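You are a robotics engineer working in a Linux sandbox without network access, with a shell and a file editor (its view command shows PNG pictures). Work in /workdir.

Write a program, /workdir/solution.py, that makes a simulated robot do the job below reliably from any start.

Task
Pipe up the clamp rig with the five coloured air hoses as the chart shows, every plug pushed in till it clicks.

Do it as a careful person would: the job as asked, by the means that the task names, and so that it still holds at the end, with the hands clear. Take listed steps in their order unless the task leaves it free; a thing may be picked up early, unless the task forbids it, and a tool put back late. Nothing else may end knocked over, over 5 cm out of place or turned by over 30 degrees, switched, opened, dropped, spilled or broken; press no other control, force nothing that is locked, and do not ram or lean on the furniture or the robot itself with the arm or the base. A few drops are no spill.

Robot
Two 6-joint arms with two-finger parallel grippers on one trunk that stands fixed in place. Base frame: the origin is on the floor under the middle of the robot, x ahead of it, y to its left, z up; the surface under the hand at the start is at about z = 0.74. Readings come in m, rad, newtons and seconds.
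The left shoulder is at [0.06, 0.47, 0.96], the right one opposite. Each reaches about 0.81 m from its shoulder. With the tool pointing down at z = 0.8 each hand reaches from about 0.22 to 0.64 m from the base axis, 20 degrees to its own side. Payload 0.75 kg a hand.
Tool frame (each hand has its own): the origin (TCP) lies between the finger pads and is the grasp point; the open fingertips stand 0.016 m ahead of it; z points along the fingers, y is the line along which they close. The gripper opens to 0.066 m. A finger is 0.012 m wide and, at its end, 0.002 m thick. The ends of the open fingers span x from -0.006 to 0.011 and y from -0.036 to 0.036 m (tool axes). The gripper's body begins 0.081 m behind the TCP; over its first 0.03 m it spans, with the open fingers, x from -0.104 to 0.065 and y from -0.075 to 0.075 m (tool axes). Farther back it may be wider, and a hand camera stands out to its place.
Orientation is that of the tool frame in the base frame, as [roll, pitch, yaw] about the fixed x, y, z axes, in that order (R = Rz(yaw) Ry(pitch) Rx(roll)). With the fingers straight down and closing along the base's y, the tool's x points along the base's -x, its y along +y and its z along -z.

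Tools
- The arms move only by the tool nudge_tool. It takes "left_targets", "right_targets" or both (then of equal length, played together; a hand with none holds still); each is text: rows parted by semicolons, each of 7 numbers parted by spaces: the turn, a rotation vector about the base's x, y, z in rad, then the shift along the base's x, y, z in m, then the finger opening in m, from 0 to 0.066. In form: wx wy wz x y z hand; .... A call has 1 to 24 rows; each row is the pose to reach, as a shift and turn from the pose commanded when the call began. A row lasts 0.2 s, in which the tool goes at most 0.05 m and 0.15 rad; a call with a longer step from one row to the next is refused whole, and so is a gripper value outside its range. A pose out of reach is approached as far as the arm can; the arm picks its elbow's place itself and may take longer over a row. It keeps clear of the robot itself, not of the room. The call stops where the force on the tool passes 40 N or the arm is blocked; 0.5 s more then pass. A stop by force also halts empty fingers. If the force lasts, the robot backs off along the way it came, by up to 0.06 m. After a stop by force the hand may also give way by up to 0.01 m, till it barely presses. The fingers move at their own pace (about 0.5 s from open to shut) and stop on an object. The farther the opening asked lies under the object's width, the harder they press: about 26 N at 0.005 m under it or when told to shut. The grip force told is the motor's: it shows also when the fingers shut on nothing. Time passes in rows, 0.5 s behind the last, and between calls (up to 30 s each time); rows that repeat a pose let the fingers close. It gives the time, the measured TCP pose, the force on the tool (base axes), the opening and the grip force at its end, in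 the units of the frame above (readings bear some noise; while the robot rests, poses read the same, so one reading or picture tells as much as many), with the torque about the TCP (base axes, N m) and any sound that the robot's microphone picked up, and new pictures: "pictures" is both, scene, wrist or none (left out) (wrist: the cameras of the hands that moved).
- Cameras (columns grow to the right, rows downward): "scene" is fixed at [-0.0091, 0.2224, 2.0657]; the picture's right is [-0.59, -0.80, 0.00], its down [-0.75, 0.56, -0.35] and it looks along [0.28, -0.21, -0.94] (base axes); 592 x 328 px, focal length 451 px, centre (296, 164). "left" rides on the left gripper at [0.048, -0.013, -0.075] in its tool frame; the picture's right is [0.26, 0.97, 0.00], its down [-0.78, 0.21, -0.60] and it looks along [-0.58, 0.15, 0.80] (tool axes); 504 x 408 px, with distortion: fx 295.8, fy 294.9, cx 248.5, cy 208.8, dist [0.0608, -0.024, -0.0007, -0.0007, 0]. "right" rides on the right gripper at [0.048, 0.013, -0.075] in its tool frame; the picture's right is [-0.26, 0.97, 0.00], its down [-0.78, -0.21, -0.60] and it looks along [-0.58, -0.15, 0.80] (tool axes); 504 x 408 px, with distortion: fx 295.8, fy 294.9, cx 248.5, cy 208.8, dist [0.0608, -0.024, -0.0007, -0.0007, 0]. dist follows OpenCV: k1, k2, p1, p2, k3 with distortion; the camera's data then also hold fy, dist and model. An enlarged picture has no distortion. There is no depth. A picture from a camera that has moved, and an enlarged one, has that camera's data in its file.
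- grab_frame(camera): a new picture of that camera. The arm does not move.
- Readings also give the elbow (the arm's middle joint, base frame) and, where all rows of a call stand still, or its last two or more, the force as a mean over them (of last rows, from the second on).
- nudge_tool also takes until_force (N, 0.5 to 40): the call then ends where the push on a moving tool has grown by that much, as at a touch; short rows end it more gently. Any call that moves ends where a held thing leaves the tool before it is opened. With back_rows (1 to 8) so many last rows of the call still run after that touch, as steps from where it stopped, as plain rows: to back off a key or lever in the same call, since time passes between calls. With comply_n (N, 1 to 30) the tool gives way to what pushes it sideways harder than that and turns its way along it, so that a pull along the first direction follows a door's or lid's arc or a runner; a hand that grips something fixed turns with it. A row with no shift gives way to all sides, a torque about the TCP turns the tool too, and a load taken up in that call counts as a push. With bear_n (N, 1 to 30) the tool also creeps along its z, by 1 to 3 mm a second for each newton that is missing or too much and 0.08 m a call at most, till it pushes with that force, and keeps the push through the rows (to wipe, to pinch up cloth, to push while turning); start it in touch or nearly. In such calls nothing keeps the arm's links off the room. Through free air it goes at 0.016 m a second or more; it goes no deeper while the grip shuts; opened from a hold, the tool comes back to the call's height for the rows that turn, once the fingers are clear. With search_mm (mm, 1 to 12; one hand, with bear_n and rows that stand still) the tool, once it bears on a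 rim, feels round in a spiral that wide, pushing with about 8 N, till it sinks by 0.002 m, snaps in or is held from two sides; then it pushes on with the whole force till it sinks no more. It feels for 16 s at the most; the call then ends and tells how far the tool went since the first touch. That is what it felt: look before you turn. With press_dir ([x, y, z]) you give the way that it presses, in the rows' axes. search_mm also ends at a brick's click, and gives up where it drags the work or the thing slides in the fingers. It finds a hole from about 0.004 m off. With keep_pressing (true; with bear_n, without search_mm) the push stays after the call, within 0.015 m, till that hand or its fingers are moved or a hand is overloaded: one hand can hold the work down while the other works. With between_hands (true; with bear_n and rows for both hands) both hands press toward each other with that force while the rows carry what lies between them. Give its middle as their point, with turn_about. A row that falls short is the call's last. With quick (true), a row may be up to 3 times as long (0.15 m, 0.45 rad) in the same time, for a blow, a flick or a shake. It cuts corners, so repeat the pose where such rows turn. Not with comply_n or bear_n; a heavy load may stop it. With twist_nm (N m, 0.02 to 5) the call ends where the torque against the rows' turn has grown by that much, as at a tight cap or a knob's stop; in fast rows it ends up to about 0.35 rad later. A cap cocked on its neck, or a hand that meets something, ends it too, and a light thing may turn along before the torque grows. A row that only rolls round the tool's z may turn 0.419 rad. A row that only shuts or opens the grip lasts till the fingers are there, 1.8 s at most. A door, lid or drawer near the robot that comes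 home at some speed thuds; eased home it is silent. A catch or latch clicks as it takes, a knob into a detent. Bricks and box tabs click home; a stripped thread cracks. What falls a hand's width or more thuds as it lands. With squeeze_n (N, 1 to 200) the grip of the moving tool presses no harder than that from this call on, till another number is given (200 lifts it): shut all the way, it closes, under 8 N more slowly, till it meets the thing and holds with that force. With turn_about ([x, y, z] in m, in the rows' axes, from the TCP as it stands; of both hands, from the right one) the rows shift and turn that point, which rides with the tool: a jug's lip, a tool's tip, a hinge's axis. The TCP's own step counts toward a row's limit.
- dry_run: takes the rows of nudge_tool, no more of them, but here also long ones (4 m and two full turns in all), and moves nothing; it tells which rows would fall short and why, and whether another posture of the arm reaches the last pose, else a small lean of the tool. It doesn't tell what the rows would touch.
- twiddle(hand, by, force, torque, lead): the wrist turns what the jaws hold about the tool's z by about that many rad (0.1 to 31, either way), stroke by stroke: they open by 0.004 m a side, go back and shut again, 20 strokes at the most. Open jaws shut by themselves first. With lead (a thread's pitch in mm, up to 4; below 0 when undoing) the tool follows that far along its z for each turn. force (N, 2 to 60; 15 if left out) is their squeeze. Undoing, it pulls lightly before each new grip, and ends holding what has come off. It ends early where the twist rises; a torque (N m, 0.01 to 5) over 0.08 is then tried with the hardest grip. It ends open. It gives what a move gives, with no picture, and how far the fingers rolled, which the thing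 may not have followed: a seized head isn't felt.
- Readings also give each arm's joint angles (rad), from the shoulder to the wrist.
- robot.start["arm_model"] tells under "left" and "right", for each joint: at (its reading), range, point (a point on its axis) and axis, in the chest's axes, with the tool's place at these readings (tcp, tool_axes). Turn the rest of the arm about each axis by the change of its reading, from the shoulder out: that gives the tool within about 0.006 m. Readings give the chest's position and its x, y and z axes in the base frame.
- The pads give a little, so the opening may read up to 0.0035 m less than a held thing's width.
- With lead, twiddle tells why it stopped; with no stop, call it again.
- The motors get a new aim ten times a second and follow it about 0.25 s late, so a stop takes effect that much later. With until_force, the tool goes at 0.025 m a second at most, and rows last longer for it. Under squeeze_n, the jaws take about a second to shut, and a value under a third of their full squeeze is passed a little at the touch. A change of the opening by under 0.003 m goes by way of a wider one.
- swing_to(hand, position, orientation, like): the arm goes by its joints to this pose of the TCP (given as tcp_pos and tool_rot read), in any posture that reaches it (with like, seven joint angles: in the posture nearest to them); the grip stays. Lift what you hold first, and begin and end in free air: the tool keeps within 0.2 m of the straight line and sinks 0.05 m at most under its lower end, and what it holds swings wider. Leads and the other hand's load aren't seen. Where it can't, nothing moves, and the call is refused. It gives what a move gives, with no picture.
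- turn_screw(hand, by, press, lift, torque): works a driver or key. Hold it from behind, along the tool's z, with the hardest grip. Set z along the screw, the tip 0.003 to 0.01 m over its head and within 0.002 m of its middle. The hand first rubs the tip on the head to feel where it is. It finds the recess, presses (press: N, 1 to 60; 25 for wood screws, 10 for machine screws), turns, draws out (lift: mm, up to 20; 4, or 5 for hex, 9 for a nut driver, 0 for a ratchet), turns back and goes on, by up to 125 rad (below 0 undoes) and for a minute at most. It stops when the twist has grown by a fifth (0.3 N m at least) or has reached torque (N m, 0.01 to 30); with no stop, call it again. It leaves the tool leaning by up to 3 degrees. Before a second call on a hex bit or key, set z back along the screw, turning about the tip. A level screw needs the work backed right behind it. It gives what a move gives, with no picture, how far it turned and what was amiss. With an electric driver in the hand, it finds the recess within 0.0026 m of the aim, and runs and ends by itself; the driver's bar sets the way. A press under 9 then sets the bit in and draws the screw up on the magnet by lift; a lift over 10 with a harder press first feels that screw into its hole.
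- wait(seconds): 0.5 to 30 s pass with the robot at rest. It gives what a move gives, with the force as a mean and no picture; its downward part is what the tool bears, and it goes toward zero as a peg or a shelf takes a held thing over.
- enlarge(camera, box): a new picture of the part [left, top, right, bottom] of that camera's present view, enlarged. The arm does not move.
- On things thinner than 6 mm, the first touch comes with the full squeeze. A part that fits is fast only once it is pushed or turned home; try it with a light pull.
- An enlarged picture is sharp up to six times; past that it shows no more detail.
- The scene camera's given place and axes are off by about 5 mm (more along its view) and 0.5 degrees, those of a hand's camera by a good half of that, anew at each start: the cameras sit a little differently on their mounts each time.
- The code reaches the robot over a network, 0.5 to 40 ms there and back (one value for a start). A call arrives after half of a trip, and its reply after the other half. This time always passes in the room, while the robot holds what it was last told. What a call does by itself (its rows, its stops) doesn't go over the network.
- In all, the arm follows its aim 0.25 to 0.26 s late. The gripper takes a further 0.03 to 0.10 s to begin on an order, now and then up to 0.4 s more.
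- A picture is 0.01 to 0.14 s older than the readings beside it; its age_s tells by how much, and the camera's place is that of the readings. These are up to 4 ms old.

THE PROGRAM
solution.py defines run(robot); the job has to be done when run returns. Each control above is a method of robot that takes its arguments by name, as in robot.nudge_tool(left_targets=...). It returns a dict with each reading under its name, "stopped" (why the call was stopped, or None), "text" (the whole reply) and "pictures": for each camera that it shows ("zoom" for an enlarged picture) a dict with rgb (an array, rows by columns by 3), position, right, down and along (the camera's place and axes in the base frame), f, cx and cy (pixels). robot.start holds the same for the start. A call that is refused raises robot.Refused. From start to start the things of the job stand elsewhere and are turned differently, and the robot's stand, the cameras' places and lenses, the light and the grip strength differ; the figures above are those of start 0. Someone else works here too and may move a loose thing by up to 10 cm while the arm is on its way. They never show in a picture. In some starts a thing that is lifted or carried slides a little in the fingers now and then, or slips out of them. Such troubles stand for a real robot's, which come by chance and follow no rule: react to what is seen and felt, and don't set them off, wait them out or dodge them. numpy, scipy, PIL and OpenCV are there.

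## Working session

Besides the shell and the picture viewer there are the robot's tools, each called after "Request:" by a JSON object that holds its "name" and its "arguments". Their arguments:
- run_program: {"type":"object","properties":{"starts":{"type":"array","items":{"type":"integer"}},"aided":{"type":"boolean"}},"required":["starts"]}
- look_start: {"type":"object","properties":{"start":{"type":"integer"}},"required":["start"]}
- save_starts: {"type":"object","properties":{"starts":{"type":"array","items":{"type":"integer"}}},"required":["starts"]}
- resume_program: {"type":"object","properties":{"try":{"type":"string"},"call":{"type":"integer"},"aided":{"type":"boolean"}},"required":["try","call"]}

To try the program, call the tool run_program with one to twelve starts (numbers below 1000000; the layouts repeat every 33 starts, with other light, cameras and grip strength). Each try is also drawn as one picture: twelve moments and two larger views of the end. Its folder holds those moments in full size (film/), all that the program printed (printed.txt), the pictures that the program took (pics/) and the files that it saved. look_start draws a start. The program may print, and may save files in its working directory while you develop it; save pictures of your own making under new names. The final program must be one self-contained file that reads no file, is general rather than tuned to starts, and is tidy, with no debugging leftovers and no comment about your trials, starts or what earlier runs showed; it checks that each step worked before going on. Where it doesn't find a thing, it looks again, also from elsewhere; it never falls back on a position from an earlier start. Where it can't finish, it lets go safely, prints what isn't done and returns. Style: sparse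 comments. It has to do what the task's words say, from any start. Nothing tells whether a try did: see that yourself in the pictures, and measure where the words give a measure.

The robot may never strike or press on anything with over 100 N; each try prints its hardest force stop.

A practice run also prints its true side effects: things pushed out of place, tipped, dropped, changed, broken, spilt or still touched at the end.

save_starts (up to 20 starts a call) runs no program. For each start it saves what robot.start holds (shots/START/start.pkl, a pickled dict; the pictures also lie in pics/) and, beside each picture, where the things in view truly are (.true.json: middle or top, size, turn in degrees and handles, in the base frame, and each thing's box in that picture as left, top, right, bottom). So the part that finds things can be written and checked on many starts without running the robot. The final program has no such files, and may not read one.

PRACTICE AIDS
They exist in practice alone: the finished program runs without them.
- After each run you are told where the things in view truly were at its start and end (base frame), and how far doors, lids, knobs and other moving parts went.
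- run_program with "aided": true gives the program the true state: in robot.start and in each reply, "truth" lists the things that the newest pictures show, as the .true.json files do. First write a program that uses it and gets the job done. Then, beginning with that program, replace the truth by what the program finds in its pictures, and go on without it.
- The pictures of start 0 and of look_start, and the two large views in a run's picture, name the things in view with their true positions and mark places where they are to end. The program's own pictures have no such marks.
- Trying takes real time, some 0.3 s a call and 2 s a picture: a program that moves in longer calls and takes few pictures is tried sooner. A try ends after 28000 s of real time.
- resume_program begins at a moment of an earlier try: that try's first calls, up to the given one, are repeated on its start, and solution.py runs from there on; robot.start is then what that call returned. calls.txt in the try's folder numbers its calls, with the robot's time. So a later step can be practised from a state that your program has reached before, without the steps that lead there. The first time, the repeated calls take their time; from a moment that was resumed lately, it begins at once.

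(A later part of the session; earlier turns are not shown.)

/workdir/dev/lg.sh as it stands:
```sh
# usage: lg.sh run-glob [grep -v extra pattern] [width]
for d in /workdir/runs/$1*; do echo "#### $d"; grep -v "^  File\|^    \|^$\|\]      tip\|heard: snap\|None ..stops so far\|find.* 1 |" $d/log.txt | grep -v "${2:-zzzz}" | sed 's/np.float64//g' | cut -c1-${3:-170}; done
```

```bash
cd /workdir && cat src/d_plugs.py
```

```text
# ---------------------------------------------------------------- finding plugs

PAINT = {"red": (198, 70, 65), "blue": (60, 113, 218), "yellow": (222, 184, 56), "green": (65, 155, 90),
         "white": (238, 232, 225)}

# A plug along its axis, from its middle toward the tip (m), and its radii.
TIP, SHOULDER, NUT, TAIL, BOOT = 0.020, 0.008, -0.002, -0.020, -0.0283
STEM_R, BODY_R, BOOT_R, HOSE_R = 0.00365, 0.0073, 0.00465, 0.003


class Plug:
    def __init__(self, centre, axis, score=0.0):
        self.centre, self.axis, self.score = np.asarray(centre, float), unit(axis), score

    def at(self, along):
        return self.centre + along * self.axis

    def placed(self, p, R):
        """From the frame with this pose to the room's."""
        return Plug(p + R @ self.centre, R @ self.axis, self.score)

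    def within(self, p, R):
        return Plug((self.centre - p) @ R, self.axis @ R, self.score)


def tone(rgb):
    """Log brightness and two numbers for the hue, scaled so that 1 is a plain difference."""
    rgb = np.asarray(rgb, np.float32)
    top = rgb.max(-1) + 12
    r, g, b = np.moveaxis(rgb, -1, 0)
    return np.stack([np.log(top) / 0.3, (r - (g + b) / 2) / top / 0.16, 0.866 * (g - b) / top / 0.16], -1)


def paint(tones, colour):
    """How well these tones fit a hose colour, 0 to 1."""
    hue = tone(PAINT[colour])[1:]
    if colour == "white":
        return np.exp(-((tones[..., 1:] - hue) ** 2).sum(-1) / 1.2) * np.clip((tones[..., 0] - 13.6) / 1.5, 0, 1)
    along = tones[..., 1:] @ hue / (hue @ hue)
    across = tones[..., 1:] @ [-hue[1], hue[0]] / (hue @ hue) / np.maximum(along, 0.1)
    return np.clip(along * 1.6 - 0.25, 0, 1) * np.exp(-(across / 0.24) ** 2)


def tones_of(view):
    if view.tones is None:
        view.tones = tone(cv2.GaussianBlur(view.rgb, (0, 0), 0.6))
    return view.tones


def facing(centres, axes, eye):
    """For each plug: its axis, its side, its front toward the eye, and the axis as the eye sees it."""
    sight = unit(eye - centres)
    side = unit(np.cross(axes, sight))
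    return np.stack([axes, side, np.cross(side, axes), np.cross(sight, side)], -2)


def patches():
    def row(along, across, radius=0.0):
        return [(t, a, np.sqrt(max(radius ** 2 - a * a, 0)), 0) for t in along for a in across]

    groups = {"body": row((-0.005, -0.011, -0.017), (-0.004, 0, 0.004), BODY_R),
              "beside": row((-0.006, -0.016), (-0.0105, 0.0105)) + row((-0.025,), (-0.008, 0.008)),
              "boot": row((-0.0243,), (-0.002, 0.002), 0.0035), "nut": row((0.003,), (-0.005, 0, 0.005), BODY_R),
              "hose": row((-0.033,), (0,))}
    ends = np.cumsum([len(g) for g in groups.values()])
    return np.concatenate(list(groups.values())), {k: slice(e - len(g), e) for (k, g), e in zip(groups.items(), ends)}


def outline():
    """Stretches of a plug's outline: points, outward normals, weights, and what lies inside."""
    k = np.linspace(0, 1, 5)[:, None]
    stretches = []
    for t0, r0, t1, r1, weight, kind in ((-0.004, BODY_R, -0.010, BODY_R, 1.0, "body"), (-0.012, BODY_R, -0.018, BODY_R, 1.0, "body"),
                                         (-0.0225, 0.00425, -0.027, 0.00355, 0.6, "boot"), (0.011, STEM_R, 0.016, STEM_R, 0.7, "steel")):
        for s in (-1, 1):
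            stretches.append(((1 - k) * [t0, s * r0, 0, 0] + k * [t1, s * r1, 0, 0], 0 * k + [0, s, 0, 0], weight, kind))
    for t, r, a0, a1, way in ((NUT, BODY_R, 0.6, 1.4, 1), (NUT, BODY_R, 1.74, 2.54, 1), (TAIL, BOOT_R, 0.9, 2.24, -1), (BOOT, HOSE_R, 0.9, 2.24, 1)):
        a = a0 + k * (a1 - a0)
        stretches.append((np.c_[0 * k + t, r * np.cos(a), r * np.sin(a), 0 * k], 0 * k + [0, 0, 0, way], 1.0, "paint"))
    a = 1.1 + k * 0.94
    normals = np.c_[0 * k, np.cos(a), 0 * k, np.sin(a)]
    stretches.append((normals * STEM_R + [TIP - STEM_R, 0, 0, 0], normals, 0.6, "steel"))
    return [np.array(x) for x in zip(*stretches)]


PATCHES, PATCH = patches()
EDGES, EDGE_NORMALS, EDGE_WEIGHTS, EDGE_KINDS = outline()
TAIL_EDGE = 10


def contrast(inner, outer, colour):
    """How strongly each stretch of the outline stands out in the way it should."""
    step = (inner - outer) / (np.maximum(inner, outer).max(-1, keepdims=True) + 25)
    hue = unit(np.ones(3) if colour == "white" else PAINT[colour] - np.mean(PAINT[colour]))
    painted, plain = step @ hue * (1.0 if colour == "white" else 1.7), np.linalg.norm(step, axis=-1)
    body = plain if colour == "white" else painted
    return np.select([EDGE_KINDS == "paint", EDGE_KINDS == "body", EDGE_KINDS == "boot"], [painted, body, -1.7 * step.mean(-1)], plain)


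def edge_points(view, centres, axes):
    basis = facing(centres, axes, view.eye)[:, None]
    points = centres[:, None, None] + EDGES @ basis
    hidden = ((view.eye - centres) * axes).sum(-1) > 0
    points[:, TAIL_EDGE] += (hidden * (BODY_R - BOOT_R))[:, None, None] * basis[:, :, 2]
    return points, EDGE_NORMALS @ basis


def patch_score(view, colour, centres, axes):
    """How much the areas where these plugs would lie look like a plug, about 0 to 1."""
    pixels = view.project(centres[:, None] + PATCHES @ facing(centres, axes, view.eye))
    tones = sample(tones_of(view), pixels)
    body = tones[:, PATCH["body"]].mean(1)
    alike = np.exp(-0.5 * (((tones - body[:, None]) * [0.8, 1, 1]) ** 2).sum(-1))
    part = {name: alike[:, at].mean(1) for name, at in PATCH.items()}
    dark = np.clip((body[:, 0] - tones[:, PATCH["boot"], 0].mean(1)) / 2.5, 0, 1)
    shape = part["body"] * (0.3 + 0.7 * dark) * (1 - 0.6 * part["beside"]) * (1 - 0.6 * part["nut"]) * (0.7 + 0.3 * part["hose"])
    return paint(body, colour) * shape * view.inside(pixels[:, PATCH["body"]]).all(1)


def edge_score(view, colour, centres, axes, spread):
    points, normals = edge_points(view, centres, axes)
    spread = max(spread, 0.9 * np.median(view.depth(centres)) / view.f[0])
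    inner, outer = (view.sample(points + way * spread * normals).mean(2) for way in (-1, 1))
    return np.tanh(np.maximum(contrast(inner, outer, colour), 0) ** 0.7 * 1.5) @ EDGE_WEIGHTS / EDGE_WEIGHTS.sum()


def plug_score(views, colour, centres, axes, spread=None):
    scores = np.array([patch_score(v, colour, centres, axes) for v in views])
    if spread:
        scores = np.sqrt(scores) * np.array([edge_score(v, colour, centres, axes, spread) for v in views])
    return scores.mean(0)


def improve(views, colour, plug, shift=0.003, swing=0.2, rounds=12, count=220):
    """The best-looking pose near this one, by a narrowing random search."""
    rng = np.random.default_rng(0)
    across = frame(plug.axis, plug.axis[[1, 2, 0]] + [0.3, -0.2, 0.1])[:, :2].T
    middle = plug.at(-0.011)
    mean, cov = np.zeros(5), np.diag(np.array([shift] * 3 + [swing] * 2) ** 2)
    for k in range(rounds):
        x = np.vstack([mean, rng.multivariate_normal(mean, cov, count)])
        axes = unit(plug.axis + x[:, 3:] @ across)
        centres = middle + x[:, :3] + 0.011 * axes
        score = plug_score(views, colour, centres, axes, max(0.0005, 0.0018 * 0.8 ** k))
        best = x[np.argsort(-score)[:count // 8]]
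        cov = 0.3 * cov + 0.7 * (best - mean).T @ (best - mean) / len(best)
        mean = best.mean(0)
    i = score.argmax()
    return Plug(centres[i], axes[i], score[i])


def polish(views, colour, plug, prior=None):
    """Least-squares fit of the outline to the nearest edges; `prior` gives further residuals for a plug."""
    for reach in (0.0012, 0.0007):
        sights = []
        for view in views:
            points, normals = (x[0] for x in edge_points(view, plug.centre[None], plug.axis[None]))
            pixel = view.depth(plug.centre) / view.f[0]
            if pixel <= 0:
                continue
            step = max(0.0001, pixel / 2)
            offsets = np.arange(-int(max(reach / step, 4)) - 2, int(max(reach / step, 4)) + 3) * step
            profile = view.sample(points + offsets[:, None, None, None] * normals).mean(2)
            level = profile.max(-1, keepdims=True)
            slope = contrast(profile[:-4], profile[4:], colour)
            slope *= (np.maximum(level[:-4], level[4:])[..., 0] + 25) / (level.mean(0)[:, 0] + 25)
            weighted = slope * np.exp(-0.5 * (offsets[2:-2, None] / offsets[-3]) ** 2)
            for j, i in enumerate(weighted.argmax(0)):
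                if 0 < i < len(slope) - 1 and slope[i, j] > 0.03 and view.inside(view.project(points[j])).all():
                    found = offsets[i + 2] + step * peak_offset(slope[i - 1:i + 2, j])
                    at = view.project(points[j] + found * normals[j])
                    way = unit(view.project(points[j] + (found + pixel) * normals[j]) - at)
                    sigma = (0.3 + 0.00006 / pixel) * (1 + 0.08 / slope[i, j]) / EDGE_WEIGHTS[j]
                    sights.append((view, j, at, way / sigma, pixel))
        start, across = plug, frame(plug.axis, plug.axis[[1, 2, 0]] + [0.3, -0.2, 0.1])[:, :2].T

        def moved(x):
            return Plug(start.centre + x[:3], start.axis + x[3:5] @ across, start.score)

        def residuals(x):
            p, out = moved(x), [x[:3] / 0.004, x[3:5] / 0.15, x[5:] / 0.0002]
            for view, swell in zip(views, x[5:]):
                points, normals = (e[0] for e in edge_points(view, p.centre[None], p.axis[None]))
                points[:4] += swell * normals[:4]
                pixels = view.project(points)
                out.append([((pixels[j] - at) * way).sum(1).mean() for v, j, at, way, _ in sights if v is view])
            return np.concatenate(out + ([prior(p)] if prior else []))

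        plug = moved(least_squares(residuals, np.zeros(5 + len(views)), loss="cauchy", f_scale=1.5,
                                   x_scale=[0.001] * 3 + [0.03] * 2 + [0.0002] * len(views), max_nfev=15).x)
    return plug


def anchors(view, colour, depth, count=10):
    """Pixels that may be the middle of a plug's body or of its boot, each with that place along the plug."""
    tones, scale = tones_of(view), view.f[0] / depth
    painted = paint(tones, colour).astype(np.float32)

    def blob(image, radius):
        return cv2.GaussianBlur(image, (0, 0), radius * scale) - cv2.GaussianBlur(image, (0, 0), 2.2 * radius * scale)

    near = cv2.GaussianBlur(painted, (0, 0), 0.008 * scale)
    bodies = blob(painted * tones[..., 0] if colour == "white" else painted, 0.0048)
    for response, along in ((bodies, -0.011), (np.minimum(-blob(tones[..., 0], 0.0025), 1.5) * near, -0.0243)):
        size = int(0.012 * scale) | 1
        v, u = np.nonzero((response == cv2.dilate(response, np.ones((size, size)))) & (response > 0.03))
        for i in np.argsort(-response[v, u])[:count * (4 if colour == "white" else 1)]:
            yield np.array([u[i], v[i]], float), along


def find_plugs(views, colour, low, high, keep=4):
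    """The plugs of this colour that the pictures show in the box from `low` to `high`, the clearest first."""
    low, high = np.asarray(low, float), np.asarray(high, float)
    leads = []
    angles = np.linspace(0, 2 * np.pi, 30, endpoint=False)
    for view in views:
        depth = np.clip(view.depth((low + high) / 2), 0.09, 0.4)
        for pixel, along in anchors(view, colour, depth):
            ray = view.rays([pixel])[0]
            points = view.eye + np.arange(0.06, 0.6, 0.003)[:, None] * ray
            points = points[np.all((points > low) & (points < high), axis=1)]
            if not len(points):
                continue
            x, y, _ = frame(ray, view.pose()[1][:, 0]).T
            flat = np.cos(angles)[:, None] * x + np.sin(angles)[:, None] * y
            tries = np.array([(p, unit(f + t * ray), f) for p in points[np.linspace(0, len(points) - 1, 3).astype(int)]
                              for f in flat for t in (-0.7, 0.0, 0.7)])
            score = patch_score(view, colour, tries[:, 0] - along * tries[:, 1], tries[:, 1])
            leads.append((score.max(), points, tries[score.argmax(), 2], ray, along))
    rough = []
    for _, points, flat, ray, along in sorted(leads, key=lambda lead: -lead[0])[:8 * keep]:
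        axes = np.tile([unit(flat + t * ray) for t in np.tan(np.linspace(-1.0, 1.0, 9))], (len(points), 1))
        centres = np.repeat(points, 9, axis=0) - along * axes
        score = plug_score(views, colour, centres, axes, 0.002)
        rough.append(Plug(centres[score.argmax()], axes[score.argmax()], score.max()))
    plugs = distinct([improve(views, colour, plug) for plug in distinct(rough, 0.007)[:keep]])
    return [plug for plug in plugs if plug.score > 0.15]


def distinct(plugs, gap=0.012):
    kept = []
    for plug in sorted(plugs, key=lambda p: -p.score):
        if all(norm(plug.at(-0.011) - other.at(-0.011)) > gap for other in kept):
            kept.append(plug)
    return kept
```

View /workdir/runs/016_start15/film.png

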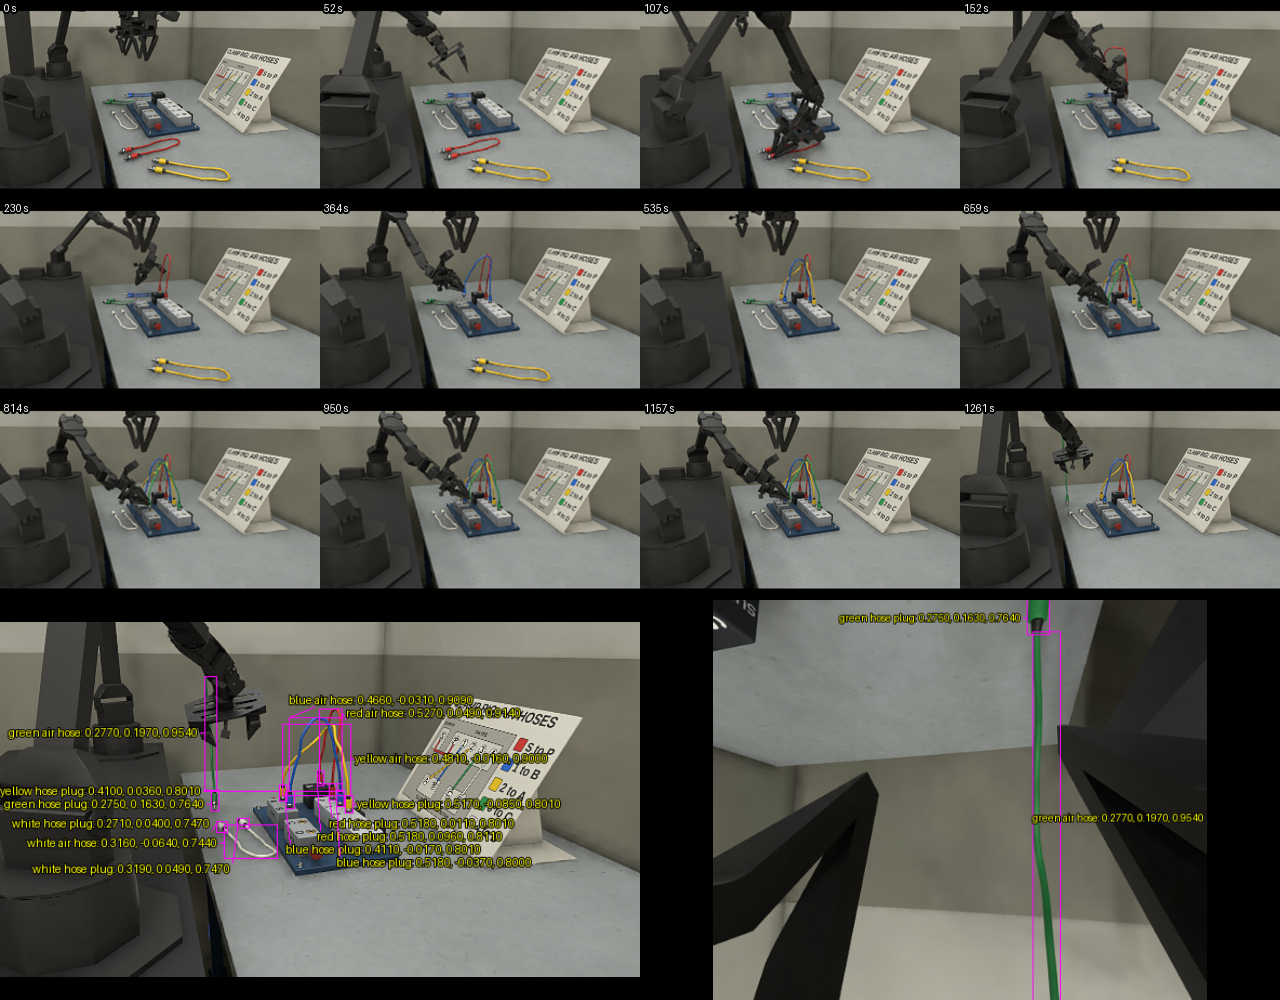

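```bash
cd /workdir && grep -n "==\|PRINT\|push ->\|reply" runs/016_start15/log.txt | sed 's/np.float64//g' | awk -F'[][]' '$2+0>380' | grep -v "stops so far.*\]$" | cut -c1-170 | head -70
```

```text
265:[390]    reply nudge_tool None ['heard: snap']
267:[390]   push -> True [ -0.8  -3.2 -12.2] [0.5, 2.3, 13.5]
268:[394] == ('insert', ['yellow', ['A']]) t 508.2 cpu 90
289:[417]    reply nudge_tool None ['heard: snap']
291:[417]   push -> True [  0.2   0.6 -12.1] [-2.0, -2.5, 23.3]
293:[422] == ('fetch', ['green']) t 535.0 cpu 91
302:[437] == ('hand_over', ['green']) t 560.9 cpu 101
310:[452] == ('insert', ['green', ['3', 'C']]) t 585.9 cpu 108
327:[472]    reply nudge_tool None ['heard: snap']
329:[472]   push -> True [ -0.8  -1.9 -13.1] [3.6, 3.4, 15.3]
330:[476] == ('insert', ['green', ['C']]) t 616.0 cpu 110
400:[568]   push -> False [-5.9  7.  -7. ] [3.8, 0.2, 33.6]
401:[569] PRINT green hose: the green plug didn't click into port C
402:[569] == ('recover', "the green plug didn't click into port C") t 690.9 cpu 120
403:[569] == ('insert', ['green', ['C']]) t 690.9 cpu 120
430:[598]   push -> False [-8.1  5.9 -8.2] [9.5, -8.1, 33.7]
483:[665] PRINT green hose: the green plug didn't click into port C
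484:[665] == ('recover', "the green plug didn't click into port C") t 768.9 cpu 126
485:[665] == ('insert', ['green', ['C']]) t 768.9 cpu 126
549:[743] PRINT green hose: the green plug didn't click into port C
550:[743] == ('recover', "the green plug didn't click into port C") t 830.2 cpu 130
551:[743] == ('insert', ['green', ['C']]) t 830.2 cpu 130
608:[814] PRINT green hose: the green plug didn't click into port C
609:[814] == ('recover', "the green plug didn't click into port C") t 885.9 cpu 134
610:[814] == ('insert', ['green', ['C']]) t 885.9 cpu 134
631:[838]   push -> False [-6.4  2.7 -8.2] [7.4, 0.9, 31.1]
646:[855]   push -> False [-7.1  7.2 -8.7] [5.5, -2.5, 32.6]
669:[880]   push -> False [-9.4  4.4 -7.5] [11.3, -12.5, 31.0]
695:[913] PRINT green hose: the green plug didn't click into port C
696:[913] == ('recover', "the green plug didn't click into port C") t 972.6 cpu 140
697:[913] == ('insert', ['green', ['C']]) t 972.6 cpu 140
759:[990] PRINT green hose: the green plug didn't click into port C
760:[990] == ('recover', "the green plug didn't click into port C") t 1032.8 cpu 144
761:[990] == ('insert', ['green', ['C']]) t 1032.8 cpu 144
831:[1076] PRINT green hose: the green plug didn't click into port C
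832:[1076] == ('recover', "the green plug didn't click into port C") t 1099.4 cpu 149
833:[1076] == ('insert', ['green', ['C']]) t 1099.4 cpu 149
892:[1149] PRINT green hose: the green plug didn't click into port C
894:[1150] == ('hand_over', ['white']) t 1156.8 cpu 153
897:[1152] PRINT white hose: a move was stopped: stopped in row 16 (left hand): the force on the tool passed its limit at 40 N (the readings are from after the stop); the
898:[1152] == ('recover', 'a move was stopped: stopped in row 16 (left hand): the force on the tool passed its limit at 40 N (the readings are from after the stop); the c
899:[1152] == ('hand_over', ['white']) t 1161.5 cpu 153
902:[1154] PRINT white hose: a move was stopped: stopped in row 3 (left hand): the force on the tool passed its limit at 40 N (the readings are from after the stop); the 
903:[1154] == ('recover', 'a move was stopped: stopped in row 3 (left hand): the force on the tool passed its limit at 40 N (the readings are from after the stop); the co
904:[1154] == ('hand_over', ['white']) t 1163.3 cpu 153
907:[1158] PRINT white hose: the white plug isn't seen in the left hand
908:[1158] == ('recover', "the white plug isn't seen in the left hand") t 1167.1 cpu 155
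909:[1158] == ('hand_over', ['white']) t 1167.1 cpu 155
916:[1166] PRINT white hose: the hanging white plug wasn't found
917:[1166] == ('recover', "the hanging white plug wasn't found") t 1181.0 cpu 162
919:[1167] == ('hand_over', ['white']) t 1191.3 cpu 162
926:[1175] PRINT white hose: the hanging white plug wasn't found
927:[1175] == ('recover', "the hanging white plug wasn't found") t 1203.8 cpu 169
929:[1176] == ('hand_over', ['white']) t 1213.9 cpu 169
932:[1180] PRINT white hose: the white plug isn't seen in the left hand
933:[1180] == ('recover', "the white plug isn't seen in the left hand") t 1218.5 cpu 170
934:[1180] == ('hand_over', ['white']) t 1218.5 cpu 170
941:[1188] PRINT white hose: the hanging white plug wasn't found
942:[1188] == ('recover', "the hanging white plug wasn't found") t 1232.2 cpu 178
944:[1189] == ('hand_over', ['white']) t 1242.8 cpu 178
951:[1197] PRINT white hose: the hanging white plug wasn't found
```

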